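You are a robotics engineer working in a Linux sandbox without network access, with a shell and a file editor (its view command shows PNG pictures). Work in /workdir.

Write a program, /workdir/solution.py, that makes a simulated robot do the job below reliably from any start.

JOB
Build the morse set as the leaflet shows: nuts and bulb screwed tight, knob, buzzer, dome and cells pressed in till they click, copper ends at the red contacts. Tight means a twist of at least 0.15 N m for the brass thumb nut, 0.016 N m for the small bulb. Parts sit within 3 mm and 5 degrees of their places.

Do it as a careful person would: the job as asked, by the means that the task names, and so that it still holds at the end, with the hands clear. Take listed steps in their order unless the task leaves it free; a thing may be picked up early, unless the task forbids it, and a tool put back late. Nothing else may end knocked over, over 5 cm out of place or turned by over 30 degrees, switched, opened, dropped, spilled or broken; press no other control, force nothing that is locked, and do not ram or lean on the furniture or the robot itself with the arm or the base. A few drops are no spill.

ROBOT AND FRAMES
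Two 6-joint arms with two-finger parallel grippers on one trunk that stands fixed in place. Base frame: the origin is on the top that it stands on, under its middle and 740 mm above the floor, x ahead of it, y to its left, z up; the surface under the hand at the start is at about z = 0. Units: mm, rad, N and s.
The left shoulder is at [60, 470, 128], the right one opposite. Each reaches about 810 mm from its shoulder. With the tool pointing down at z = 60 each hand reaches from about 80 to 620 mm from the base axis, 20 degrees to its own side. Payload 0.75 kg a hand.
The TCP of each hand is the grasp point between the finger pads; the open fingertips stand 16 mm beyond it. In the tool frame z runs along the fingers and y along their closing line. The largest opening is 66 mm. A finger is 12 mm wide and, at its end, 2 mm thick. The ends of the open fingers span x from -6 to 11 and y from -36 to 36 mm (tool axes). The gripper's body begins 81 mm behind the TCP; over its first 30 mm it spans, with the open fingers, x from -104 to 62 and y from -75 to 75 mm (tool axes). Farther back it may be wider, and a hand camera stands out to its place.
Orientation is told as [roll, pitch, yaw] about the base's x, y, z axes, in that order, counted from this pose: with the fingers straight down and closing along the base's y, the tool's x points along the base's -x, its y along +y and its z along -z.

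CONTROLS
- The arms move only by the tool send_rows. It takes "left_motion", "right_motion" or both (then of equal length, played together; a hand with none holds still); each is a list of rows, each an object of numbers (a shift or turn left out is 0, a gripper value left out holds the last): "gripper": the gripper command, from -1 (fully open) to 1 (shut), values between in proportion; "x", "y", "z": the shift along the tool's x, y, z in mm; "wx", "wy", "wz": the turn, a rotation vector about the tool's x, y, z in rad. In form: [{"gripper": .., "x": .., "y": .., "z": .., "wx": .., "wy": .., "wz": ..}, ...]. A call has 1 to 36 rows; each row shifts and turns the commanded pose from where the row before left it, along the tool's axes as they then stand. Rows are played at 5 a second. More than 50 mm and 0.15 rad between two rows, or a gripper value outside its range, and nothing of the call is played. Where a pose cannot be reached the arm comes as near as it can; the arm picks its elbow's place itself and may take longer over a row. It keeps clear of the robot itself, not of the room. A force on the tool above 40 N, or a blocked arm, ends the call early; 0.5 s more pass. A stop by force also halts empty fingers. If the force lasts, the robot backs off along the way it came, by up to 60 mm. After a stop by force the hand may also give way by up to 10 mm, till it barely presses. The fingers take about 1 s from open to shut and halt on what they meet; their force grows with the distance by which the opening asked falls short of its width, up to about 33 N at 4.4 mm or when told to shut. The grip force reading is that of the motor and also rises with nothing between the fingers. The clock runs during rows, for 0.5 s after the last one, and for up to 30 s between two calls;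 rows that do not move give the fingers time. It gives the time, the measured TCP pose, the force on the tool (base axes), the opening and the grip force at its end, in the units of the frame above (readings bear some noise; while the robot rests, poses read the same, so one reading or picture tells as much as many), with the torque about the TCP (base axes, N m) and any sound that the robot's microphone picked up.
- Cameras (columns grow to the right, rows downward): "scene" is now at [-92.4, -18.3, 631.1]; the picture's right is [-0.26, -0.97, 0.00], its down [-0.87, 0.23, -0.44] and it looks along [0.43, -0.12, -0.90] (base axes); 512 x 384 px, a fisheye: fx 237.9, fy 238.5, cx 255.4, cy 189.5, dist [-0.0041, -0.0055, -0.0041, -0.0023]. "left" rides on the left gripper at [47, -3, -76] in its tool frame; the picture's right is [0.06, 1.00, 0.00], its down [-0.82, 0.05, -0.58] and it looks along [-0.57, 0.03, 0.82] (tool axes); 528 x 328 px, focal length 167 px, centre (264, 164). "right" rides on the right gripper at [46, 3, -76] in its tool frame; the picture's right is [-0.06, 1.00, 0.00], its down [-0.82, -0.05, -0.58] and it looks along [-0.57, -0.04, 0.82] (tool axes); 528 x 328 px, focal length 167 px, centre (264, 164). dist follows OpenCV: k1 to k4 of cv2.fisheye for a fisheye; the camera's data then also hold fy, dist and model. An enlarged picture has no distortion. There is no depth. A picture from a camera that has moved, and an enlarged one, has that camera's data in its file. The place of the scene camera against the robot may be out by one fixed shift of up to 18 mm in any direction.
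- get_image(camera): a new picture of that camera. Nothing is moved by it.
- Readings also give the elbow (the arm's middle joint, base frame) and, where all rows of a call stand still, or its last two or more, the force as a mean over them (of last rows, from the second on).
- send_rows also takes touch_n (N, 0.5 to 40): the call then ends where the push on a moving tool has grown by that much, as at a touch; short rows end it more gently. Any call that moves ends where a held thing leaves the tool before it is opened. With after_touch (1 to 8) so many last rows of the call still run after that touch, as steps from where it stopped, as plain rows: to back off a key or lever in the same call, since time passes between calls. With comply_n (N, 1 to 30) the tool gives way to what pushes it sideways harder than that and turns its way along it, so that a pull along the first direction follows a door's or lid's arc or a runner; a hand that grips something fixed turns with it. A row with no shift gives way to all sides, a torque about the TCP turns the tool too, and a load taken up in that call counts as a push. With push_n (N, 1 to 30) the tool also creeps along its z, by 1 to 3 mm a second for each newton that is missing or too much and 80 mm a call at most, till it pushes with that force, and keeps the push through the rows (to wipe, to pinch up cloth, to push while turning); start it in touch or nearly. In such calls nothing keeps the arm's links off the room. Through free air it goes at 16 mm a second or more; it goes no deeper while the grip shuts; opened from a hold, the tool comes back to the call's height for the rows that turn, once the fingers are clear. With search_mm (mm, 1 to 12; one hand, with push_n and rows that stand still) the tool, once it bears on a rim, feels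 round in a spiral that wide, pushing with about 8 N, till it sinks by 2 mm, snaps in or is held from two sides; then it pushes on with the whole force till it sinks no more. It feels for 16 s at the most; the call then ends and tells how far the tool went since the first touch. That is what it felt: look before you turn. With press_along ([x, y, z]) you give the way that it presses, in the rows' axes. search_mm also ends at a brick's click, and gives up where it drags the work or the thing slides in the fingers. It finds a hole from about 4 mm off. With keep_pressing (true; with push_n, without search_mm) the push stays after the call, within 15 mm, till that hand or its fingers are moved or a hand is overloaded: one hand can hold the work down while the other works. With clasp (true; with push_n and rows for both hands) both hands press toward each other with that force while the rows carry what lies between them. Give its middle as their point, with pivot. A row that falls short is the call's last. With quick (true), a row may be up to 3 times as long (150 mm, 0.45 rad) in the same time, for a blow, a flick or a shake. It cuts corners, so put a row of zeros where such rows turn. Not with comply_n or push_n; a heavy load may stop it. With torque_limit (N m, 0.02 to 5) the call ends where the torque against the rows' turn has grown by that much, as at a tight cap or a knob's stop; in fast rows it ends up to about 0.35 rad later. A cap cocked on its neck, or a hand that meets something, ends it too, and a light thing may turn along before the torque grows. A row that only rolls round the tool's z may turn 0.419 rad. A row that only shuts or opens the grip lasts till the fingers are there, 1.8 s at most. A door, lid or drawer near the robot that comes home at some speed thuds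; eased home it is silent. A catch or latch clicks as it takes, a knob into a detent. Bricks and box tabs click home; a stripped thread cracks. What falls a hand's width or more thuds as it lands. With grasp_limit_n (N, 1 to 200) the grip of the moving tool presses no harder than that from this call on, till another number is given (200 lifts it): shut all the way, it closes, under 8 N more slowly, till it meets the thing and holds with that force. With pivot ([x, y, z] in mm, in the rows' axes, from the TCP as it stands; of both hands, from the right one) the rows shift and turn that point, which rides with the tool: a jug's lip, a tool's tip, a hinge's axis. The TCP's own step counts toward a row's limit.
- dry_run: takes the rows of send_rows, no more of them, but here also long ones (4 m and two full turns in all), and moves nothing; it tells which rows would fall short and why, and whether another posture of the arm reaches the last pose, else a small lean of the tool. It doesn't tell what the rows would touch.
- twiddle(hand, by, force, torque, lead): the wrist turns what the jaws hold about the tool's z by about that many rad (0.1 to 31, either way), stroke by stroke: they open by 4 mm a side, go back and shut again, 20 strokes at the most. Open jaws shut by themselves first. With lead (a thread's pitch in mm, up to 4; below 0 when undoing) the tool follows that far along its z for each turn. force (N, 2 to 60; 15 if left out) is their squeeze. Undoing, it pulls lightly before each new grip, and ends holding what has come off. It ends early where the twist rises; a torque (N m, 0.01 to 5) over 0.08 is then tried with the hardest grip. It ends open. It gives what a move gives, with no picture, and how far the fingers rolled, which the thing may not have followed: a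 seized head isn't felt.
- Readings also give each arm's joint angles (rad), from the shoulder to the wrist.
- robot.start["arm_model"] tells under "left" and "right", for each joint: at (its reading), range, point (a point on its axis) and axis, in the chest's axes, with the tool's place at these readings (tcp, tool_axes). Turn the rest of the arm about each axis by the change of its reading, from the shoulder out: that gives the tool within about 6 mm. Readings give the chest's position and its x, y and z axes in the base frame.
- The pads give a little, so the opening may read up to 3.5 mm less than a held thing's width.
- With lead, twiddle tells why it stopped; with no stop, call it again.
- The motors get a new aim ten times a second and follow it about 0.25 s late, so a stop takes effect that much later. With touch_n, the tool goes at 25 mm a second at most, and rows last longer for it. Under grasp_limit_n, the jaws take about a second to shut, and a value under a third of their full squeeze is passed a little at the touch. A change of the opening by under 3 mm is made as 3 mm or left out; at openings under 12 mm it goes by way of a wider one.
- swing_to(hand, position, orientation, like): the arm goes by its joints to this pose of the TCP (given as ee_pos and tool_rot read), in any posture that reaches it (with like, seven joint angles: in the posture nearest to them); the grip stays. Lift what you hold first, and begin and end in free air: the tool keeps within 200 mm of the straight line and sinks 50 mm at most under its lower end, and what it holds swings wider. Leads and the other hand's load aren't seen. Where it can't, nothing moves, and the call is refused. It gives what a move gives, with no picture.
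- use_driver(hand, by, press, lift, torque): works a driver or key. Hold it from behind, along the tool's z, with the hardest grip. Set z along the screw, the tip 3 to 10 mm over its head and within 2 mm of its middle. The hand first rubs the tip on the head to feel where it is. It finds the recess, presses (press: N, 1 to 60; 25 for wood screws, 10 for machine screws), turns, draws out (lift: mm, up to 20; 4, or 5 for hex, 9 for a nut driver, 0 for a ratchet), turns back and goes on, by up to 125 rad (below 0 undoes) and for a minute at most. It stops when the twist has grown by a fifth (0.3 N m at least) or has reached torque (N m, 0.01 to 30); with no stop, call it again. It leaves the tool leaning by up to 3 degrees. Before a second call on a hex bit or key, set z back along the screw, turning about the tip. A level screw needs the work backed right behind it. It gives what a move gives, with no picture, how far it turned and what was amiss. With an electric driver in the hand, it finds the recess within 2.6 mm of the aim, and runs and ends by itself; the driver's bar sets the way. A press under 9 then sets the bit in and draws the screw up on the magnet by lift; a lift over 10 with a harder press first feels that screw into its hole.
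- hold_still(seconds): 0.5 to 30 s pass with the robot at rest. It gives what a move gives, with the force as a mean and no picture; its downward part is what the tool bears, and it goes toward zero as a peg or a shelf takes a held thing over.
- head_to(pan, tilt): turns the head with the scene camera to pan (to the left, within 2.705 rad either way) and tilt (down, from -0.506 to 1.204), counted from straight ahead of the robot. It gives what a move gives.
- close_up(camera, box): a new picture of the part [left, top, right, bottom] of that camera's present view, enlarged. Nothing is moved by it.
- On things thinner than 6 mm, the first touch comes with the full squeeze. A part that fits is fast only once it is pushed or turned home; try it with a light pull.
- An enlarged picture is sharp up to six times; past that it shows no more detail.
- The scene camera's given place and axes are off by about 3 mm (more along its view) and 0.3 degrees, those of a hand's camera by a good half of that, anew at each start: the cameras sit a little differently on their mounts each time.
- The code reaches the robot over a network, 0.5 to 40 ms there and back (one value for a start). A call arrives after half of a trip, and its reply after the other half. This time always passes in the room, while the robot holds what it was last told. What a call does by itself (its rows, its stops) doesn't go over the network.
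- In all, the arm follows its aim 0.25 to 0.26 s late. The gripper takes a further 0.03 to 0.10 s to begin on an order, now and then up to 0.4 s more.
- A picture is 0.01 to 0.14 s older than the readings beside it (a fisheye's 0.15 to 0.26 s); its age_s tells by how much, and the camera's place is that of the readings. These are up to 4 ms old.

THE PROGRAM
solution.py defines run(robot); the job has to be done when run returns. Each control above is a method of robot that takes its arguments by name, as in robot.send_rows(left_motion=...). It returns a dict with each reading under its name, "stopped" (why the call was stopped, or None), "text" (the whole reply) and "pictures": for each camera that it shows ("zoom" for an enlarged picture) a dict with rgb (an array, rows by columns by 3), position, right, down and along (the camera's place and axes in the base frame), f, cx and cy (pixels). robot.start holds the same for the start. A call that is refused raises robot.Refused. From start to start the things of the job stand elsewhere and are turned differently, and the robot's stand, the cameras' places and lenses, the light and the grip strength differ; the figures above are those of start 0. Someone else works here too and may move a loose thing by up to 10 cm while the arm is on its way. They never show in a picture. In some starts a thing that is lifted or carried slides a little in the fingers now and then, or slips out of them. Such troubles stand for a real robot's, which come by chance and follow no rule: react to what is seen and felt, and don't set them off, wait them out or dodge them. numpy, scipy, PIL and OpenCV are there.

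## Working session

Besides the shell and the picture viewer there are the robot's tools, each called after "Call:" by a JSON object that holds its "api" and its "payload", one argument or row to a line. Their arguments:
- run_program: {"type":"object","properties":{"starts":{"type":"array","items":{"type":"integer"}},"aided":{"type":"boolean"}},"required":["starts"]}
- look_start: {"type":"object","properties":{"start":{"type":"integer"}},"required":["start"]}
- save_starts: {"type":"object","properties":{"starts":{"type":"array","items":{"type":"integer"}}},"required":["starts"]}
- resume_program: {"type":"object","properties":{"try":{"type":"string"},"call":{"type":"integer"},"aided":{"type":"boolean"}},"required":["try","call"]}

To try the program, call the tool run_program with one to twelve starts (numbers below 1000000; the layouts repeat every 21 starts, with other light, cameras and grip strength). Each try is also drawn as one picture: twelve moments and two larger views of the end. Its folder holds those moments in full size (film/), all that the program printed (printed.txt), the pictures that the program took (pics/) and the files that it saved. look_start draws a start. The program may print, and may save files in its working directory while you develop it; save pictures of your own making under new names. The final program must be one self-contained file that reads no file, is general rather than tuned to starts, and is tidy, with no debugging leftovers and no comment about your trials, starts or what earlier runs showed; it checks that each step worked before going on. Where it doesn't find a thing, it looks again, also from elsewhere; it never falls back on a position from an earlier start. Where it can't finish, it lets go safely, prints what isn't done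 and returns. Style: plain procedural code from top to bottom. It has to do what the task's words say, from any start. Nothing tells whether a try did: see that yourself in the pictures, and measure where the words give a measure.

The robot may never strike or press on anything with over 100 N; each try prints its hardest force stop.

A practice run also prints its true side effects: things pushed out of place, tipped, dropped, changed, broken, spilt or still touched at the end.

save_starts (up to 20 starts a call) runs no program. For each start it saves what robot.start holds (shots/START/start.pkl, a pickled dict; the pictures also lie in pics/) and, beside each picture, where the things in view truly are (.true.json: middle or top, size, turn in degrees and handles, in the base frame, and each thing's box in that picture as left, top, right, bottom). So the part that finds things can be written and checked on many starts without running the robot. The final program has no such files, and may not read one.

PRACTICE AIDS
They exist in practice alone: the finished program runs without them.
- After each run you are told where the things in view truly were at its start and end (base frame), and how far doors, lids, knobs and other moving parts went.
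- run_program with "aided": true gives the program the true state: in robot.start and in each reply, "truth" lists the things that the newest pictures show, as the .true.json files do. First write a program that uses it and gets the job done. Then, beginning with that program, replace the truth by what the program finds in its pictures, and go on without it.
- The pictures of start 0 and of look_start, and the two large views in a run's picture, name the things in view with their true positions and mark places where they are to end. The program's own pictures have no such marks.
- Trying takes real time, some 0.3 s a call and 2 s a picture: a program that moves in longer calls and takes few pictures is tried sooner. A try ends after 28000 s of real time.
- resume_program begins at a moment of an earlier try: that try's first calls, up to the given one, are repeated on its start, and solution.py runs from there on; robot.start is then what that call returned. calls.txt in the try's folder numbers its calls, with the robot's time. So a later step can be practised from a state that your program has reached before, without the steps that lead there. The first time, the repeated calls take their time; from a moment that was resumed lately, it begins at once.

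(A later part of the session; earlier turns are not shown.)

```bash
cd /workdir; ls dev tmp runs; wc -l dev/*.py; cat solution.py
```

```text
dev:
__pycache__
arm.py
ba.py
ba2.py
boardp.py
dbg.py
exp.py
kin.py
plot.py
see.py
shapes.py
t1.py
t10.py
t11.py
t2.py
t3.py
t4.py
t5.py
t6.py
t7.py
t8.py
t9.py
vis.py
x0.py

runs:
002_start1
003_start1
004_start1
005_start1
006_start1
007_start1
008_start1
009_start1
010_start1
011_start1
012_start1
013_start1
014_start1
015_start1
016_start1
017_start1

tmp:
a.png
b.png
ba.pkl
ba2.pkl
cal1.pkl
e1.py
mont.py
ortho.py
poses.pkl
show.py
sn.py
  193 dev/arm.py
   54 dev/ba.py
   46 dev/ba2.py
   27 dev/boardp.py
   20 dev/dbg.py
   65 dev/exp.py
   40 dev/kin.py
   12 dev/plot.py
  145 dev/see.py
   72 dev/shapes.py
   20 dev/t1.py
   36 dev/t10.py
   49 dev/t11.py
   11 dev/t2.py
   25 dev/t3.py
   28 dev/t4.py
   16 dev/t5.py
   15 dev/t6.py
    8 dev/t7.py
   30 dev/t8.py
   22 dev/t9.py
  264 dev/vis.py
   41 dev/x0.py
 1239 total
import sys; sys.path.insert(0,'/workdir/dev')
from exp import *
def run(robot):
    a=load(robot,'/workdir/runs/015_start1/on3.pkl'); CALLS[0]=96
    T=hand_pose(a)
    r=roll(a,1.0,None,.2); truth(a,'nut','board','strip')
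    settle_aim(a)
    for k in range(20):
        roll(a,-2,34)
        r=roll(a,2,0,.3,torque_limit=.2,grasp_limit_n=15); truth(a,'nut','board','strip')
        if r['stopped']: break
    dump(a,'tight'); snap('t',photograph(a))
```

```bash
cd /workdir; cat dev/vis.py dev/shapes.py
```

```text
import numpy as np
import cv2
from scipy.spatial import ConvexHull
from scipy.spatial.transform import Rotation


# ---------------------------------------------------------------- poses

def pose(position=(0, 0, 0), rotation=None):
    T = np.eye(4)
    T[:3, 3] = position
    if rotation is not None:
        T[:3, :3] = rotation if np.ndim(rotation) == 2 else Rotation.from_rotvec(rotation).as_matrix()
    return T


def inverse(T):
    return pose(-T[:3, :3].T @ T[:3, 3], T[:3, :3].T)


def apply(T, points):
    return np.asarray(points, float) @ T[:3, :3].T + T[:3, 3]


def nudged(T, step):
    """The pose after a shift and a turn (six numbers) along its own axes."""
    return T @ pose(step[:3], step[3:])


def gap(A, B):
    """The step that takes pose A to pose B."""
    D = inverse(A) @ B
    return np.r_[D[:3, 3], Rotation.from_matrix(D[:3, :3]).as_rotvec()]


def unit(v):
    v = np.asarray(v, float)
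    return v / np.maximum(np.linalg.norm(v, axis=-1, keepdims=True), 1e-12)


def camera_pose(picture):
    axes = np.column_stack([picture['right'], picture['down'], picture['along']])
    return pose(picture['position'], Rotation.from_matrix(axes).as_matrix())


# ---------------------------------------------------------------- shapes made of convex solids

COLOURS = {'wood': (185, 130, 70), 'table': (185, 168, 122), 'tray': (150, 153, 155), 'brass': (180, 132, 18),
           'dark': (52, 50, 49), 'black': (15, 15, 15), 'white': (225, 220, 210), 'red': (175, 32, 28),
           'green': (55, 95, 52), 'blue': (35, 62, 135), 'copper': (170, 95, 48), 'steel': (125, 128, 130),
           'any': (0, 0, 0)}
MATERIALS = list(COLOURS)
PALETTE = np.array(list(COLOURS.values()), float)
ANY, BRASS = MATERIALS.index('any'), MATERIALS.index('brass')


def solid(material, corners, trust=1.0, creases=False):
    """A convex solid with its faces and with points all along its edges."""
    corners = np.asarray(corners, float)
    hull = ConvexHull(corners)
    planes = hull.equations
    pairs = [(a, b) for a in range(len(planes)) for b in hull.neighbors[a]
             if a < b and planes[a, :3] @ planes[b, :3] < 1 - 1e-7]
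    ends = np.array([sorted(set(hull.simplices[a]) & set(hull.simplices[b])) for a, b in pairs])
    order = np.lexsort(ends.T)
    ends, pairs = ends[order], np.array(pairs)[order]
    start, span = corners[ends[:, 0]], corners[ends[:, 1]] - corners[ends[:, 0]]
    count = np.ceil(np.linalg.norm(span, axis=1) / 0.937).astype(int)
    edge = np.repeat(np.arange(len(ends)), count)
    part = np.concatenate([(np.arange(n) + 0.5) / n for n in count])
    normals = planes[pairs[edge]][:, :, :3]
    middle = (corners.min(0) + corners.max(0)) / 2
    return {'material': MATERIALS.index(material), 'trust': trust, 'planes': np.unique(planes.round(6), axis=0),
            'middle': middle, 'radius': np.linalg.norm(corners - middle, axis=1).max(), 'corners': corners,
            'points': start[edge] + part[:, None] * span[edge], 'tangents': unit(span)[edge], 'normals': normals,
            'sharp': creases & ((normals[:, 0] * normals[:, 1]).sum(1) < 0.75)}


def box(material, xs, ys, zs, **options):
    return solid(material, [(x, y, z) for x in xs for y in ys for z in zs], **options)


def lathe(material, profile, at=(0, 0), sides=40, **options):
    """A turned solid about an upright axis; the profile lists (radius, height)."""
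    turn = np.arange(sides) * 2 * np.pi / sides
    grow = 2 / (1 + np.cos(np.pi / sides))
    return solid(material, [(at[0] + grow * r * np.cos(a), at[1] + grow * r * np.sin(a), z)
                            for r, z in profile for a in turn], **options)


def disc(material, radius, z, at=(0, 0), **options):
    return lathe(material, [(radius, z - 0.02), (radius, z + 0.02)], at, **options)


def wire(material, path, z, radius):
    solids = []
    for a, b in zip(path, path[1:]):
        side = unit([a[1] - b[1], b[0] - a[0], 0])
        ring = [radius * (np.cos(t) * side + (0, 0, np.sin(t))) for t in np.arange(8) * np.pi / 4]
        solids.append(solid(material, [np.r_[end, z] + r for end in (a, b) for r in ring]))
    return solids


def cast_rays(bodies, rays):
    """For rays from the camera: depth, material and solid of the first hit among (shape, pose) pairs."""
    depth = np.full(len(rays), np.inf)
    material = np.full(len(rays), ANY)
    owner = np.full(len(rays), -1)
    for shape, T in bodies:
        eye, way = inverse(T)[:3, 3], rays @ T[:3, :3]
        heading = unit(way)
        for s in shape:
            to = s['middle'] - eye
            near = np.flatnonzero(to @ to - (heading @ to) ** 2 < s['radius'] ** 2)
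            if not len(near):
                continue
            slope = way[near] @ s['planes'][:, :3].T
            slope[np.abs(slope) < 1e-12] = 1e-12
            t = -(s['planes'][:, :3] @ eye + s['planes'][:, 3]) / slope
            enter, leave = np.where(slope < 0, t, 0).max(1), np.where(slope > 0, t, np.inf).min(1)
            hit = (enter < leave) & (enter < depth[near])
            depth[near[hit]], material[near[hit]], owner[near[hit]] = enter[hit], s['material'], id(s)
    return depth, material, owner


# ---------------------------------------------------------------- fitting a shape to pictures

def project(picture, points):
    return picture['f'] * points[..., :2] / np.maximum(points[..., 2:], 1e-6) + (picture['cx'], picture['cy'])


def rays_at(picture, pixels):
    flat = (np.asarray(pixels, float) - (picture['cx'], picture['cy'])) / picture['f']
    return np.concatenate([flat, np.ones_like(flat[..., :1])], -1)


def colours_at(picture, pixels):
    if 'smooth' not in picture:
        picture['smooth'] = cv2.GaussianBlur(picture['rgb'].astype(np.float32), (0, 0), 0.6)
    return cv2.remap(picture['smooth'], (pixels - 0.5).astype(np.float32), None, cv2.INTER_LINEAR,
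                     borderMode=cv2.BORDER_REPLICATE)


def contrast(a, b):
    """The step from colour a to colour b, as brightness and two hues, whatever the light."""
    return (b - a) / (a + b + 30) @ np.array([[0.33, 1, -0.5], [0.34, 0, 1], [0.33, -1, -0.5]], np.float32)


def outline(picture, shape, T, others=(), spacing=4.0):
    """Points on the shape's edges that this picture should show, with the colour step across each."""
    eye = inverse(T)[:3, 3]
    chosen = []
    for number, s in enumerate(shape):
        if s['trust'] > 0:
            facing = np.einsum('nij,nj->ni', s['normals'], eye - s['points']) > 0
            keep = np.flatnonzero((facing[:, 0] != facing[:, 1]) | (s['sharp'] & facing[:, 0]))
            chosen.append(np.column_stack([s['points'][keep], s['tangents'][keep],
                                           np.tile((number, s['trust']), (len(keep), 1)), keep]))
    chosen = np.concatenate(chosen)
    seen = apply(T, chosen[:, :3])
    pixels = project(picture, seen)
    along = project(picture, seen + 0.1 * chosen[:, 3:6] @ T[:3, :3].T) - pixels
    size = picture['rgb'].shape[1::-1]
    keep = np.flatnonzero((seen[:, 2] > 15) & (pixels > 4).all(1) & (pixels < np.subtract(size, 4)).all(1)
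                          & (np.linalg.norm(along, axis=1) > 0.02 * picture['f'] / np.abs(seen[:, 2])))
    across = unit(along)[:, ::-1] * (1, -1)
    cells = np.column_stack([pixels // (spacing, spacing) , chosen[:, 6], chosen[:, 2] // 1.5])[keep]
    keep = keep[np.unique(cells, axis=0, return_index=True)[1]]
    chosen, seen, pixels, across = chosen[keep], seen[keep], pixels[keep], across[keep]
    reach = np.maximum(1.0, 0.25 * picture['f'] / seen[:, 2:]) * across
    rays = rays_at(picture, np.concatenate([pixels - reach, pixels + reach, pixels]))
    depth, material, owner = (v.reshape(3, -1) for v in cast_rays([(shape, T), *others], rays))
    own = owner[:2] == np.array([id(s) for s in shape])[chosen[:, 6].astype(int)]
    alike = material[0] == material[1]
    keep = own.any(0) & (depth[2] > seen[:, 2] - 1.0) & (own.all(0) | ~alike)
    step = contrast(PALETTE[material[0]], PALETTE[material[1]])
    step[(material[:2] == BRASS).any(0), 0] *= 0.4
    step[alike | (material[:2] == ANY).any(0)] = 0
    return {'points': chosen[keep, :3], 'pixels': pixels[keep], 'across': across[keep], 'step': unit(step[keep]),
            'trust': chosen[keep, 7] * np.where(alike[keep], 0.5, 1), 'solid': chosen[keep, 6].astype(int),
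            'index': chosen[keep, 8].astype(int), 'depth': seen[keep, 2]}


def edge_strength(change, step):
    expected = step.any(-1)
    return np.where(expected, (change * step).sum(-1), np.linalg.norm(change, axis=-1))


def find_edges(picture, marks, reach):
    """For each outline point: how far across the picture's edge lies (pixels), and how clear it is."""
    offsets = np.arange(-np.ceil(reach) - 3, np.ceil(reach) + 3.1, 0.5)
    line = marks['pixels'][:, None] + offsets[:, None] * marks['across'][:, None]
    side = marks['across'][:, None, ::-1] * (1, -1)
    profile = sum(colours_at(picture, line + k * side) for k in (-1, 0, 1)) / 3
    before, after = profile[:, :-4], profile[:, 4:]
    strength = edge_strength(contrast(before, after), marks['step'][:, None])
    steep = strength * (before + after + 30).mean(-1)
    offsets = offsets[2:-2]
    peak = (steep[:, 1:-1] >= steep[:, :-2]) & (steep[:, 1:-1] > steep[:, 2:])
    merit = peak * np.tanh(strength[:, 1:-1] / 0.25) * np.exp(-0.7 * (offsets[1:-1] / reach) ** 2)
    best, row = merit.argmax(1) + 1, np.arange(len(merit))
    low, mid, high = (steep[row, best + k] for k in (-1, 0, 1))
    shift = offsets[best] + 0.25 * np.clip((high - low) / np.maximum(2 * mid - low - high, 1e-6), -1, 1)
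    return shift, np.clip((strength[row, best] - 0.025) / 0.08, 0, 1) * (merit.max(1) > 0)


def edge_slopes(picture, marks, T):
    """How each outline point moves across its edge for each of the six steps of the pose."""
    seen = apply(T, marks['points'])
    lean = -(marks['across'] * seen[:, :2]).sum(1) / seen[:, 2]
    pull = (np.column_stack([marks['across'], lean]) * picture['f'] / seen[:, 2:]) @ T[:3, :3]
    return np.column_stack([pull, np.cross(marks['points'], pull)])


def fit_shape(pictures, shape, guess, spread, others=(), reaches=(4, 2, 1, 0.6, 0.6), start=None):
    """Fits a shape's pose in the camera's frame to pictures from one place.

    spread is the covariance of the guess; reaches are the search widths in mm.
    Gives the pose, the share of its outline that was found, and the fit's information matrix."""
    T = guess if start is None else start
    prior = np.linalg.inv(spread)
    share, information = 0.0, np.zeros((6, 6))
    for reach in reaches:
        slopes, shifts, weights, noise, width, trust = [], [], [], [], [], []
        for picture in pictures:
            marks = outline(picture, shape, T, others)
            if len(marks['points']):
                scale = picture['f'] / marks['depth']
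                pixels = max(1.5, reach * np.median(scale))
                shift, clear = find_edges(picture, marks, pixels)
                slopes.append(edge_slopes(picture, marks, T))
                shifts.append(shift)
                weights.append(clear * marks['trust'])
                trust.append(marks['trust'])
                noise.append(np.hypot(0.45, 0.12 * scale))
                width.append(np.full(len(shift), pixels))
        if not slopes:
            return T, 0.0, information
        J, shift, weight, noise, width, trust = map(np.concatenate, (slopes, shifts, weights, noise, width, trust))
        step, offset = np.zeros(6), gap(guess, T)
        for soften in (1.0, 0.7, 0.5, 0.35, 0.25, 0.2):
            scale = np.maximum(noise, soften * width)
            w = weight / (1 + ((shift - J @ step) / scale) ** 2) ** 2 / (2 * np.maximum(noise, 0.1 * width)) ** 2
            information = J.T @ (w[:, None] * J)
            step = np.linalg.solve(information + prior, J.T @ (w * shift) - prior @ offset)
        share = ((weight > 0.3 * trust) * trust * (np.abs(shift - J @ step) < 2.2 * noise)).sum() / trust.sum()
        T = nudged(T, step)
    return T, share, information


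def slide_shape(picture, shape, T, reach, others=(), stride=1.5):
    """The pose after the shift across the view, of up to reach pixels, that fits best; and its score."""
    marks = outline(picture, shape, T, others)
    if len(marks['points']) < 8:
        return T, 0.0
    some = np.linspace(0, len(marks['points']) - 1, min(250, len(marks['points']))).astype(int)
    grid = np.arange(-reach, reach + 0.1, stride)
    shifts = np.stack(np.meshgrid(grid, grid), -1).reshape(-1, 2)
    at, across = marks['pixels'][some, None] + shifts, 1.3 * stride * marks['across'][some, None]
    change = contrast(colours_at(picture, at - across), colours_at(picture, at + across))
    score = marks['trust'][some] @ np.tanh(edge_strength(change, marks['step'][some, None]) / 0.2)
    middle = marks['pixels'][some].mean(0)
    turn = np.cross(unit(rays_at(picture, middle)), unit(rays_at(picture, middle + shifts[score.argmax()])))
    return pose(rotation=turn) @ T, score.max() / marks['trust'][some].sum()
from vis import *

# ---------------------------------------------------------------- the kit (mm; the board's x runs right, y ahead)

BOARD_TOP = 18.0
STUDS = [(-95, -55), (-40, -55)]
POST, RING, SOCKET = (85, -55), (28, 40), (92, 40)
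HOLDERS = [(-92, 35), (-34, 35)]


def board_shape():
    top = BOARD_TOP
    shape = [box('wood', (-124.2, 124.2), (-84.15, 84.15), (0, top - 0.5), trust=0.3),
             box('wood', (-123.2, 123.2), (-83.2, 83.2), (1, top), trust=0),
             box('table', (-135, 135), (-95, 95), (-1, 0), trust=0),
             lathe('brass', [(4.86, top), (4.86, 26.8), (4.06, 27.6)], POST, 20),
             lathe('white', [(18.9, top), (18.9, 24.05)], RING), disc('any', 15.32, 24.05, RING),
             lathe('white', [(19.87, top), (19.87, 21.8)], SOCKET),
             lathe('brass', [(11.55, 21.8), (11.55, 30.3)], SOCKET, creases=True), disc('any', 5.08, 30.3, SOCKET)]
    shape += [lathe('brass', [(2.87, top), (2.87, 36.85), (2.07, 37.65)], stud, 20) for stud in STUDS]
    for x, y in HOLDERS:
        floor, paint = 21.25, (21.25, 21.35)
        shape += [box('dark', (x - 16.3, x + 16.3), (y - 28.75, y + 28.75), (top, floor), trust=0.5),
                  box('white', (x - 8.57, x + 8.57), (y + 11.35, y + 15.55), paint),
                  box('white', (x - 2.1, x + 2.1), (y + 4.88, y + 22.02), paint),
                  box('white', (x - 7.37, x + 7.37), (y - 14.65, y - 10.9), paint)]
        for side, end in ((-1, 'dark'), (1, 'red')):
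            shape += [box('dark', (x + side * 13.65, x + side * 16.38), (y - 28.65, y + 28.65), (floor, 28.4), trust=0.5),
                      box(end, (x - 12.6, x + 12.6), (y + side * 25.9, y + side * 28.8), (floor, 38.8), trust=0.5)]
    for material, path in [('dark', [(-98, 6), (-113, -8), (-116, -30), (-112, -47)]),
                           ('dark', [(-63.9, 62), (-62.2, 9)]),
                           ('red', [(-9, 73.9), (24, 72.2)]), ('red', [(29, 72), (88, 73.9)]),
                           ('red', [(28, 60), (27.9, 69)]), ('red', [(92, 61), (91.9, 70)]),
                           ('green', [(43.5, 29.4), (58, 12), (60, -30), (81.5, -51.5)]),
                           ('green', [(75.4, 29), (66, 12), (61, -6.1)])]:
        shape += wire(material, path, top + 0.78, 0.72)
    return shape


def finger_shape(opening):
    """Both fingers in the tool's frame: the wedges that are fitted, and their roots, which only hide things."""
    wedge = [(x, y, 16) for x in (-1.1, 8.9) for y in (-0.08, 1.4)] + [(x, y, -24) for x in (-15.6, 17) for y in (4, 18.8)]
    root = [(x, y, z) for x, z, inner, outer in [(-17, -24, 4, 19), (18, -24, 4, 19), (-29, -52, 6, 27), (25, -36, 5, 26),
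                                                 (32, -48, 5, 25), (32, -58, 5, 25), (20, -74, 6, 25), (-20, -74, 6, 25)]
            for y in (inner, outer)]
    return [solid(material, (np.array(corners) + (0, opening / 2, 0)) * (1, side, 1), trust=trust)
            for side in (-1, 1) for material, corners, trust in (('dark', wedge, 1), ('any', root, 0))]


def lying(material, profile, **options):
    """A turned solid about the x axis; the profile lists (radius, x)."""
    return solid(material, [(x, r * np.cos(a), r * np.sin(a)) for r, x in profile for a in np.arange(40) * np.pi / 20],
                 **options)


BOARD = board_shape()
SHAPES = {
    'spacer': [box('dark', (-42.35, 42.35), (-10.95, 10.95), (0, 11.9), creases=True)]
              + [disc('black', 3.65, 11.9, (x, 0), sides=24) for x in (-27.5, 27.5)],
    'strip': [box('brass', (-105, 105), (-9.95, 9.95), (0, 1)),
              lathe('brass', [(2.7, 1), (2.7, 9.4), (2.1, 10)], (90, 0), 20, creases=True)]
             + [disc('any', 3.68, 1, (x, 0), sides=24) for x in (-90, -35)],
    'nut': [lathe('brass', [(12.1, 4.5), (12.05, 14.5)], creases=True), disc('black', 2.95, 14.5, sides=24)],
    'knob': [lathe('dark', [(9.85, 0), (9.85, 8)]), lathe('dark', [(12.6, 8), (14.85, 11.8), (14.85, 19.6), (13.5, 21.4)])],
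    'buzzer': [lathe('dark', [(14.92, 0), (14.92, 18.5), (13.75, 19.6)]), disc('white', 11.03, 19.6),
               disc('dark', 9.4, 19.63), disc('brass', 3.2, 19.66, sides=20)],
    'bulb': [lathe('white', [(6.5, 14), (6.5, 26.3), (5.9, 27.5), (3, 30)], sides=24),
             lathe('steel', [(4.7, 0), (4.7, 14)], sides=24, trust=0)],
    'dome': [lathe('red', [(14.66, 0), (14.66, 28.3), (13.6, 32.3), (10.9, 35.2), (6, 37.5), (2, 38)])],
    'cell': [lying('blue', [(12.2, -25), (12.88, -24.3), (12.88, 10.1)]),
             lying('copper', [(12.88, 10.1), (12.88, 21.75), (12.2, 22.45)]),
             lying('steel', [(3.3, 22.45), (3.3, 24.6)], trust=0.3)]}
```

```bash
cd /workdir; cat dev/arm.py dev/see.py
```

```text
from shapes import *

# ---------------------------------------------------------------- the arms

HANDS = ('left', 'right')
JOINTS = [0, 1, 3, 4, 5, 6]
DOWN = np.diag([-1.0, 1.0, -1.0])
UP = np.array([0, 0, 1.0])
# Friction: how far each joint's command must run ahead of the joint while it turns backward, and forward (rad).
LEAD = np.array([[-3, -31, -14, -5, -6, -3], [3, -5, -2, 5, 6, 3]]) / 1000


class Trouble(Exception):
    """A step went wrong in a way that the step itself cannot mend."""


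def read_pose(reading, hand):
    turn = Rotation.from_euler('xyz', reading[hand + '_tool_rot']).as_matrix()
    return pose(reading[hand + '_ee_pos'], turn @ DOWN)


def raised(T, height):
    return pose(height * UP) @ T


def forward(arm, joints):
    """The tool's pose at these joint angles, and its step (in its own axes) for each radian of each joint."""
    T, axes, points = np.eye(4), [], []
    turns = Rotation.from_rotvec(arm['axes'] * (joints - arm['at'])[:, None]).as_matrix()
    for axis, point, turn in zip(arm['axes'], arm['points'], turns):
        axes.append(T[:3, :3] @ axis)
        points.append(apply(T, point))
        T = T @ pose(point - turn @ point, turn)
    T = T @ arm['tool']
    return T, np.column_stack([np.cross(axes, T[:3, 3] - np.array(points)) @ T[:3, :3], axes @ T[:3, :3]]).T


def solve_joints(arm, target, joints):
    for _ in range(40):
        T, J = forward(arm, joints)
        step = np.linalg.solve(J, gap(T, target))
        joints = joints + step / max(1, np.abs(step).max() / 0.3)
        if np.abs(step).max() < 1e-5:
            break
    return joints


def new_arm(robot, hand):
    """The arm's model. Its errors are six joint offsets and a small step from the tool to the fingers."""
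    start = robot.start
    model = start['arm_model'][hand]
    chest = pose(start['chest position'], np.transpose(start['chest axes']))
    arm = {'robot': robot, 'hand': hand, 'at': np.take(model['at'], JOINTS), 'range': np.take(model['range'], JOINTS, 0),
           'points': apply(chest, np.take(model['point'], JOINTS, 0)),
           'axes': unit(np.take(model['axis'], JOINTS, 0) @ chest[:3, :3].T),
           'tool': chest @ pose(model['tcp'], Rotation.from_matrix(np.transpose(model['tool_axes'])).as_matrix()),
           'errors': np.zeros(12), 'lead': LEAD.copy(), 'held': None, 'sounds': []}
    arm['lens'] = start['pictures'][hand]
    arm['read mount'] = arm['mount'] = inverse(arm['tool']) @ camera_pose(arm['lens'])
    take_reading(arm, start)
    settle_aim(arm)
    return arm


def take_reading(arm, reading):
    hand = arm['hand']
    arm['joints'] = solve_joints(arm, read_pose(reading, hand), np.take(reading[hand + '_joint angles'], JOINTS))
    arm['width'], arm['force'] = reading[hand + '_width'], np.array(reading[hand + '_wrist_force'])
    arm['reading'] = reading


def hand_pose(arm, joints=None, errors=None):
    """Where the fingers truly are."""
    joints = arm['joints'] if joints is None else joints
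    errors = arm['errors'] if errors is None else errors
    return nudged(forward(arm, joints + errors[:6])[0], errors[6:12])


def joints_for(arm, target, near=None):
    """The joint readings that put the fingers at the target, with the elbow up."""
    if near is None:
        bearings = [np.arctan2(*(T[:3, 3] - arm['points'][0])[1::-1]) for T in (arm['tool'], target)]
        near = np.array([arm['at'][0] + arm['axes'][0, 2] * (bearings[1] - bearings[0]), 0.3, 1.4, 0, 1.4, 0])
        T, J = forward(arm, near)
        near[5] = gap(T, target)[5] * J[5, 5]
    joints = solve_joints(arm, target @ inverse(nudged(np.eye(4), arm['errors'][6:])), near) - arm['errors'][:6]
    joints[5] = (joints[5] + np.pi) % (2 * np.pi) - np.pi
    return joints


def command(arm, control, **arguments):
    reading = getattr(arm['robot'], control)(**arguments)
    take_reading(arm, reading)
    trace(arm, control, arguments, reading)
    return reading


def play(arm, aims, grip=None, **options):
    """Sends the commanded joint angles through these values, one row for each."""
    rows, sent = [], arm['sent']
    for joints in aims:
        target = forward(arm, joints)[0]
        way = gap(sent, target)
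        for left in range(int(max(np.linalg.norm(way[:3]) / 45, np.linalg.norm(way[3:]) / 0.14)) + 1, 0, -1):
            way = gap(sent, target) / left
            way = np.r_[way[:3].round(1), way[3:].round(4)]
            rows.append(dict(zip(('x', 'y', 'z', 'wx', 'wy', 'wz'), way.tolist())))
            sent = nudged(sent, way)
    if grip is not None:
        rows[0]['gripper'] = float(np.clip(1 - grip / 33, -1, 1))
    arm['aim'], arm['sent'] = aims[-1], sent
    for first in range(0, len(rows), 36):
        reading = command(arm, 'send_rows', **{arm['hand'] + '_motion': rows[first:first + 36]}, **options)
        if reading['stopped']:
            settle_aim(arm)
            break
    return reading


def joint_path(arm, start, target, stride):
    """Joint angles along a straight line to the target, stride mm apart but closer at both ends."""
    goal = joints_for(arm, target)
    origin = hand_pose(arm, start)[:3, 3]
    length = max(np.linalg.norm(target[:3, 3] - origin), 250 * np.abs(goal - start)[3:].max())
    count = int(length / stride) + 1
    speeds = np.minimum(1, (np.minimum(np.arange(count + 6), np.arange(count + 6)[::-1]) + 1) ** 1.5 * 2.5 / stride)
    if stride <= 2.5:
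        speeds = np.ones(count)
    path = []
    for part in np.cumsum(speeds) / speeds.sum():
        between = start + part * (goal - start)
        T = hand_pose(arm, between)
        T[:3, 3] = origin + part * (target[:3, 3] - origin)
        path.append(joints_for(arm, T, between))
    return path


def follow(arm, path, grip=None, learn=0.35, **options):
    """Takes the joints along the path, each commanded as far ahead as its friction needs."""
    middle, half = arm['lead'].mean(0), np.diff(arm['lead'], axis=0)[0] / 2
    path = np.array([arm['joints'], *path])
    side = np.clip((arm['aim'] - path[0] - middle) / half, -1, 1)
    aims, run = [], np.zeros(6)
    for joints, step in zip(path, [*np.diff(path, axis=0), np.zeros(6)]):
        side = np.clip(side + step / 0.0012, -1, 1)
        run = np.clip(run + step, -0.005, 0.005)
        aims.append(joints + middle + side * half)
    reading = play(arm, aims + aims[-1:], grip, **options)
    if not reading['stopped']:
        for j in np.flatnonzero(run * side > 0.0035):
            way = int(side[j] > 0)
            arm['lead'][way, j] += learn * (path[-1, j] - arm['joints'][j])
            arm['lead'][1 - way, j] += learn * (path[-1, j] - arm['joints'][j]) / 2
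        arm['lead'] = np.clip(arm['lead'], LEAD - 0.025, LEAD + 0.025)
        arm['lead'][1] = np.maximum(arm['lead'][1], arm['lead'][0] + 0.002)
    return reading


def move(arm, *legs, **options):
    """Moves the fingers along straight legs, each a pose and the length of a row."""
    path = [arm['joints']]
    for target, stride in legs:
        path += joint_path(arm, path[-1], target, stride)
    return follow(arm, path[1:], **options)


def settle_aim(arm):
    """Makes the commanded pose known again after a control that moves it by itself."""
    aim = arm['joints'] + arm['lead'].mean(0)
    T = forward(arm, aim)[0]
    position, turn = T[:3, 3].round(1), Rotation.from_matrix(T[:3, :3] @ DOWN).as_euler('xyz').round(3)
    command(arm, 'swing_to', hand=arm['hand'], position=position.tolist(), orientation=turn.tolist(),
            like=np.insert(aim, 2, 0).tolist())
    arm['aim'], arm['sent'] = aim, pose(position, Rotation.from_euler('xyz', turn).as_matrix() @ DOWN)


def pointing_down(position, yaw=0.0, pitch=0.0):
    """A hand's pose, turned by yaw about the vertical and then by pitch about its closing line."""
    return pose(position, Rotation.from_euler('ZY', (yaw, pitch)).as_matrix() @ DOWN)


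# DEV
LOG = []
def note(*a):
    if not LOG: LOG.append(open('log.txt', 'w'))
    print(*[np.round(x, 2).tolist() if isinstance(x, np.ndarray) else round(x, 3) if isinstance(x, float) else x for x in a], file=LOG[0], flush=True)
CALLS = [0]
def trace(arm, control, arguments, reading):
    CALLS[0] += 1
    keys = [l for l in reading['text'].split('\n') if not l.startswith(('time', 'left_', 'right_', 'chest', 'head', 'left joints', 'right joints'))]
    n = len(arguments.get(arm['hand'] + '_motion', []))
    note('   #%d' % CALLS[0], arm['hand'][0], control, n, {k: v for k, v in arguments.items() if 'motion' not in k and k not in ('hand', 'like', 'position', 'orientation')} or '', 't', reading['time'], hand_pose(arm)[:3, 3], 'w', arm['width'], 'F', arm['force'], *keys)
# END
from arm import *

# ---------------------------------------------------------------- looking with a hand's camera


def scatter(mm, degrees):
    """The covariance of a pose that is unsure by so much along and about its axes."""
    return np.diag(np.r_[np.broadcast_to(mm, 3), np.radians(np.broadcast_to(degrees, 3))] ** 2)


def carried(T):
    """Turns a small step of one frame into the step of a frame that is fixed to it at T."""
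    back = T[:3, :3].T
    return np.block([[back, back @ np.cross(np.eye(3), T[:3, 3]).T], [np.zeros((3, 3)), back]])


def camera_at(arm):
    return hand_pose(arm) @ arm['mount']


def photograph(arm, points=None, margin=8):
    """A picture from the hand: the whole view, or the part of it that holds these points."""
    if points is None:
        picture = arm['robot'].get_image(camera=arm['hand'])['pictures'][arm['hand']]
    else:
        lens = arm['lens']
        size = np.array(lens['rgb'].shape[1::-1])
        pixels = np.clip(project(lens, apply(inverse(camera_at(arm)), points)), 0, size)
        half = size / 2 * np.clip(((np.ptp(pixels, axis=0) + 2 * margin) / size).max(), 0.22, 0.9)
        middle = np.clip((pixels.min(0) + pixels.max(0)) / 2, half, size - half)
        window = np.r_[middle - half, middle + half].round().astype(int).tolist()
        picture = arm['robot'].close_up(camera=arm['hand'], box=window)['pictures']['zoom']
    CALLS[0] += 1  # DEV
    arm['joints'] = solve_joints(arm, camera_pose(picture) @ inverse(arm['read mount']), arm['joints'])
    return picture


def corners_of(shape, T):
    return apply(T, np.concatenate([s['corners'] for s in shape]))


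def hand_bodies(arm, with_part=True):
    """The fingers and what they hold, as the camera sees them."""
    to_camera = inverse(arm['mount'])
    if arm['held'] is None:
        return [(finger_shape(arm['width']), to_camera)]
    name, T = arm['held']
    return [(finger_shape(arm['width'] + 1), to_camera)] + [(SHAPES[kind(name)], to_camera @ T)] * with_part


def kind(name):
    return name.split()[0]


def find_mount(arm):
    """Finds where the camera sits, from the open fingers in its picture."""
    fingers, guess = finger_shape(arm['width']), inverse(arm['read mount'])
    pictures = [photograph(arm), photograph(arm, apply(hand_pose(arm), [(0, -45, 16), (0, 45, 16), (0, 0, -10)]))]
    fits = [fit_shape(pictures, fingers, guess, scatter(3, 0.15), start=nudged(guess, np.r_[shift, 0, 0, 0]))
            for shift in [(0, 0, 0), (3, 0, -2), (-3, 0, 2), (2, 0, 3), (-2, 0, -3)]]
    T, share, _ = max(fits, key=lambda fit: fit[1])
    note('mount', gap(guess, T), [round(f[1], 2) for f in fits])
    snap('mount', pictures[1], [(fingers, T)])
    if share > 0.8:
        arm['mount'] = inverse(T)
    return share > 0.8


def board_pose(place):
    return pose((place[0], place[1], 0), (0, 0, place[2]))


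def start_tracking(arm, place):
    """The arm's errors and the board's place (x, y, turn) are estimated together, as in a Kalman filter."""
    arm['board'] = np.array(place, float)
    arm['doubt'] = np.diag(np.r_[0.012, 0.012, 0.012, 0.04, 0.025, 0.02, [0.6] * 3, [0.004] * 3, 10, 10, 0.04] ** 2)


def look_at_board(arm, pictures, fitted, drift=(1.0, 0.4), search=0):
    """The board's pose as these pictures show it, or None; what they show also corrects the arm's errors."""
    state = np.r_[arm['errors'], arm['board']]

    def expected(x):
        return inverse(hand_pose(arm, errors=x[:12]) @ arm['mount']) @ board_pose(x[12:])

    guess = expected(state)
    slopes = np.column_stack([gap(guess, expected(state + 1e-5 * step)) / 1e-5 for step in np.eye(15)])
    doubt = arm['doubt'] + np.diag(np.r_[np.zeros(12), drift[0], drift[0], np.radians(drift[1])] ** 2)
    to_board = carried(arm['mount'] @ guess)
    spread = slopes @ doubt @ slopes.T + to_board @ scatter(0.3, 0.15) @ to_board.T

    def hiding(T):
        return hand_bodies(arm) + [(SHAPES[kind(name)], T @ seat) for name, seat in fitted.items()]

    T = guess
    if search:
        turns = [pose(rotation=guess[:3, 2] * angle) @ guess for angle in (-0.09, -0.045, 0, 0.045, 0.09)]
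        T = max((slide_shape(pictures[0], BOARD, turn, search, hiding(turn)) for turn in turns), key=lambda s: s[1])[0]
        T = fit_shape(pictures[:1], BOARD, guess, spread, hiding(T), (6, 5, 4, 3, 2), T)[0]
    T, share, information = fit_shape(pictures, BOARD, guess, spread, hiding(T), (4, 2.5, 1.5, 0.8, 0.8), T)
    note('board', share, gap(guess, T) * [1, 1, 1, 57.3, 57.3, 57.3], 'sd', np.sqrt(np.diag(np.linalg.inv(information + np.linalg.inv(spread)))) * [1, 1, 1, 57.3, 57.3, 57.3])
    snap('board', pictures[0], [(BOARD, T)], hiding(T))
    if share < 0.7:
        return None
    gain = doubt @ slopes.T @ np.linalg.inv(spread)
    state = state + gain @ gap(guess, T)
    arm['doubt'] = doubt - gain @ (spread - np.linalg.inv(np.linalg.inv(spread) + information)) @ gain.T
    arm['errors'], arm['board'] = state[:12], state[12:]
    note('  errors', np.degrees(state[:6]), state[6:9], np.degrees(state[9:12]), state[12:14], np.degrees(state[14]))
    return camera_at(arm) @ T


def floor_at(material, height):
    return [box(material, (-1000, 1000), (-1000, 1000), (height - 1, height), trust=0)]


def look_at_part(arm, pictures, name, expected, spread, around=(), search=0, reaches=(3, 2, 1, 0.6, 0.6)):
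    """A part's pose and the share of its outline that these pictures show; around lists what else is there."""
    to_camera = inverse(camera_at(arm))
    shape, guess = SHAPES[kind(name)], to_camera @ expected
    others = hand_bodies(arm, False) + [(body, to_camera @ T) for body, T in around]
    T = guess
    if search:
        pixels = search * pictures[0]['f'] / np.linalg.norm(guess[:3, 3])
        T = slide_shape(pictures[0], shape, guess, pixels, others, max(1.5, pixels / 16))[0]
    T, share, information = fit_shape(pictures, shape, guess, spread, others, reaches, T)
    note(name, share, gap(guess, T) * [1, 1, 1, 57.3, 57.3, 57.3], 'sd', np.sqrt(np.diag(np.linalg.inv(information + np.linalg.inv(spread)))) * [1, 1, 1, 57.3, 57.3, 57.3])
    snap(name, pictures[-1], [(shape, T)], others)
    return camera_at(arm) @ T, share


# DEV
SNAPS = [0]
def snap(tag, picture, bodies=(), others=()):
    import os
    os.makedirs('snap', exist_ok=True)
    im = cv2.resize(picture['rgb'], None, fx=1.5, fy=1.5, interpolation=cv2.INTER_CUBIC)
    for i, (sh, T) in enumerate(bodies):
        for p in outline(picture, sh, T, [b for j, b in enumerate(bodies) if j != i] + list(others))['pixels']:
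            x, y = (p * 1.5).astype(int); im[y, x] = [(0, 255, 255), (255, 0, 255), (0, 255, 0)][i % 3]
    SNAPS[0] += 1
    cv2.putText(im, '%d %s' % (SNAPS[0], tag), (4, 16), 0, 0.55, (255, 255, 0), 1)
    cv2.imwrite('snap/%03d.jpg' % SNAPS[0], im[..., ::-1], [cv2.IMWRITE_JPEG_QUALITY, 93, cv2.IMWRITE_JPEG_SAMPLING_FACTOR, cv2.IMWRITE_JPEG_SAMPLING_FACTOR_444])
    note('      snap', SNAPS[0], tag)
# END
```

```bash
cd /workdir; cat dev/exp.py
```

```text
from see import *
import pickle
START1={'spacer':pose((233,190,4)),'strip':pose((165,265,16)),'nut 1':pose((153,189,4)),'nut 2':pose((107,189,4)),'knob':pose((62,189,4)),
 'buzzer':pose((143,-263,4)),'dome':pose((140,-343,4)),'bulb':pose((97,-301,4)),'cell 1':pose((218,-271,17),(0,0,np.radians(-2))),'cell 2':pose((215,-341,17),(0,0,np.radians(178)))}
TRAY=[(floor_at('tray',4),np.eye(4))]
def calibrate(arm,place,fitted={}):
    start_tracking(arm,place); B=board_pose(place); s=1 if arm['hand']=='left' else -1
    for k,(at,yaw) in enumerate([((-40*s,0,95),0),((-30*s,10,85),-1.4*s),((-40*s,30,85),1.2*s),((20*s,20,75),-2.4*s)]):
        T=pointing_down(apply(B,at),yaw)
        move(arm,(T,30),grip=66)
        if k==0: find_mount(arm)
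        look_at_board(arm,[photograph(arm)],fitted,(0,0),24 if k==0 else 0)
def grip(arm,opening,**o):
    return command(arm,'send_rows',**{arm['hand']+'_motion':[{'gripper':float(1-opening/33)},{'x':0},{'x':0}]},**o)
def hold_pose(tips,x,yaw=0,along=0,pitch=0):
    return pointing_down((along,0,tips),yaw,pitch)@pose((-x,0,-16))
def home_in(arm,T,tol=.8,n=6,tz=1.2):
    for k in range(n):
        e=gap(T,hand_pose(arm)); note(' err',e*[1,1,1,57,57,57])
        if np.hypot(*e[:2])<tol and abs(e[2])<tz: break
        move(arm,(T,2),learn=0)
def pick(arm,name,P,G,opening,**o):
    sh=SHAPES[kind(name)]
    move(arm,(raised(hand_pose(arm),max(0,95-hand_pose(arm)[2,3])),10),(raised(P@G,70),30),grip=66)
    P,s=look_at_part(arm,[photograph(arm,corners_of(sh,P),20)],name,P,scatter((5,5,.7),(.3,.3,5)),TRAY,8)
    move(arm,(raised(P@G,22),10),grip=opening)
    P,s=look_at_part(arm,[photograph(arm,corners_of(sh,P))],name,P,scatter((2,2,.7),(.3,.3,2)),TRAY)
    P=pose(P[:3,3],(0,0,np.arctan2(P[1,0],P[0,0])))
    move(arm,(P@G,2)); home_in(arm,P@G)
    H=inverse(hand_pose(arm))@P
    grip(arm,0,**o)
    H[1,3]=0; arm['held']=(name,H)
    in_hand(arm,TRAY)
    move(arm,(raised(P@G,15),2.5),(raised(P@G,55),10))
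    in_hand(arm,TRAY)
def in_hand(arm,around,pics=None,wide=False):
    name,H=arm['held']; sh=SHAPES[kind(name)]; P=hand_pose(arm)@H
    pics=pics or [photograph(arm,corners_of(sh,P))]
    P=hand_pose(arm)@H; C=carried(pose((-3,0,-16))@H)
    S=C@(scatter((2,.3,2),(.4,4,.4)) if wide else scatter((.5,.25,.3),(.3,.4,.3)))@C.T
    P,s=look_at_part(arm,pics,name,P,S,around,reaches=(3,2,1,.6,.6) if wide else (1,.6,.5))
    H=inverse(hand_pose(arm))@P; arm['held']=(name,H); note('  held',H[:3,3],np.degrees(Rotation.from_matrix(H[:3,:3]@DOWN).as_euler('xyz')))
def sight(arm,seat,fitted,wide=False):
    name,H=arm['held']; sh=SHAPES[kind(name)]
    pics=[photograph(arm),photograph(arm,np.r_[corners_of(sh,hand_pose(arm)@H),corners_of(sh,board_pose(arm['board'])@seat)])]
    B=look_at_board(arm,pics,fitted)
    in_hand(arm,[(BOARD,B)]+[(SHAPES[kind(n)],B@T) for n,T in fitted.items()],pics,wide)
    note('  off seat',gap(B@seat,hand_pose(arm)@arm['held'][1])*[1,1,1,57.3,57.3,57.3])
    return B
def dump(arm,tag): pickle.dump({k:v for k,v in arm.items() if k not in('robot','reading')},open(tag+'.pkl','wb')); note('DUMP',tag,CALLS[0])
def load(robot,path):
    arm=pickle.load(open(path,'rb')); arm['robot']=robot; arm.setdefault('lens',pickle.load(open('/workdir/shots/1/start.pkl','rb'))['pictures'][arm['hand']])
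    return arm

def twiddle(arm,**k):
    r=command(arm,'twiddle',hand=arm['hand'],**k); note('   pose',np.degrees(Rotation.from_matrix(hand_pose(arm)[:3,:3]@DOWN).as_euler('xyz')),arm['joints'],r[arm['hand']+'_moment']); return r
def rows(arm,rows,**k): return command(arm,'send_rows',**{arm['hand']+'_motion':rows},**k)
def truth(arm,*names):
    r=arm['reading']; note('      truth',[(t['name'].split()[-1],t.get('centre'),t.get('yaw'),t.get('tilt')) for t in r.get('truth',[]) if any(n in t['name'] for n in names)])
def roll(arm,angle,opening,rate=.4,**o):
    n=int(abs(angle)/rate)+1; d=round(angle/n,4)
    r=rows(arm,([{'gripper':float(1-opening/33)}] if opening is not None else [])+[{'wz':d}]*n,**o)
    arm['sent']=nudged(arm['sent'],[0,0,0,0,0,d*n]); arm['aim']=solve_joints(arm,arm['sent'],arm['joints'])
    note('     M',r[arm['hand']+'_moment'],'grip',r[arm['hand']+'_grip_force'],'lead',1000*(arm['aim']-arm['joints']),'q7',arm['joints'][5])
    return r
```

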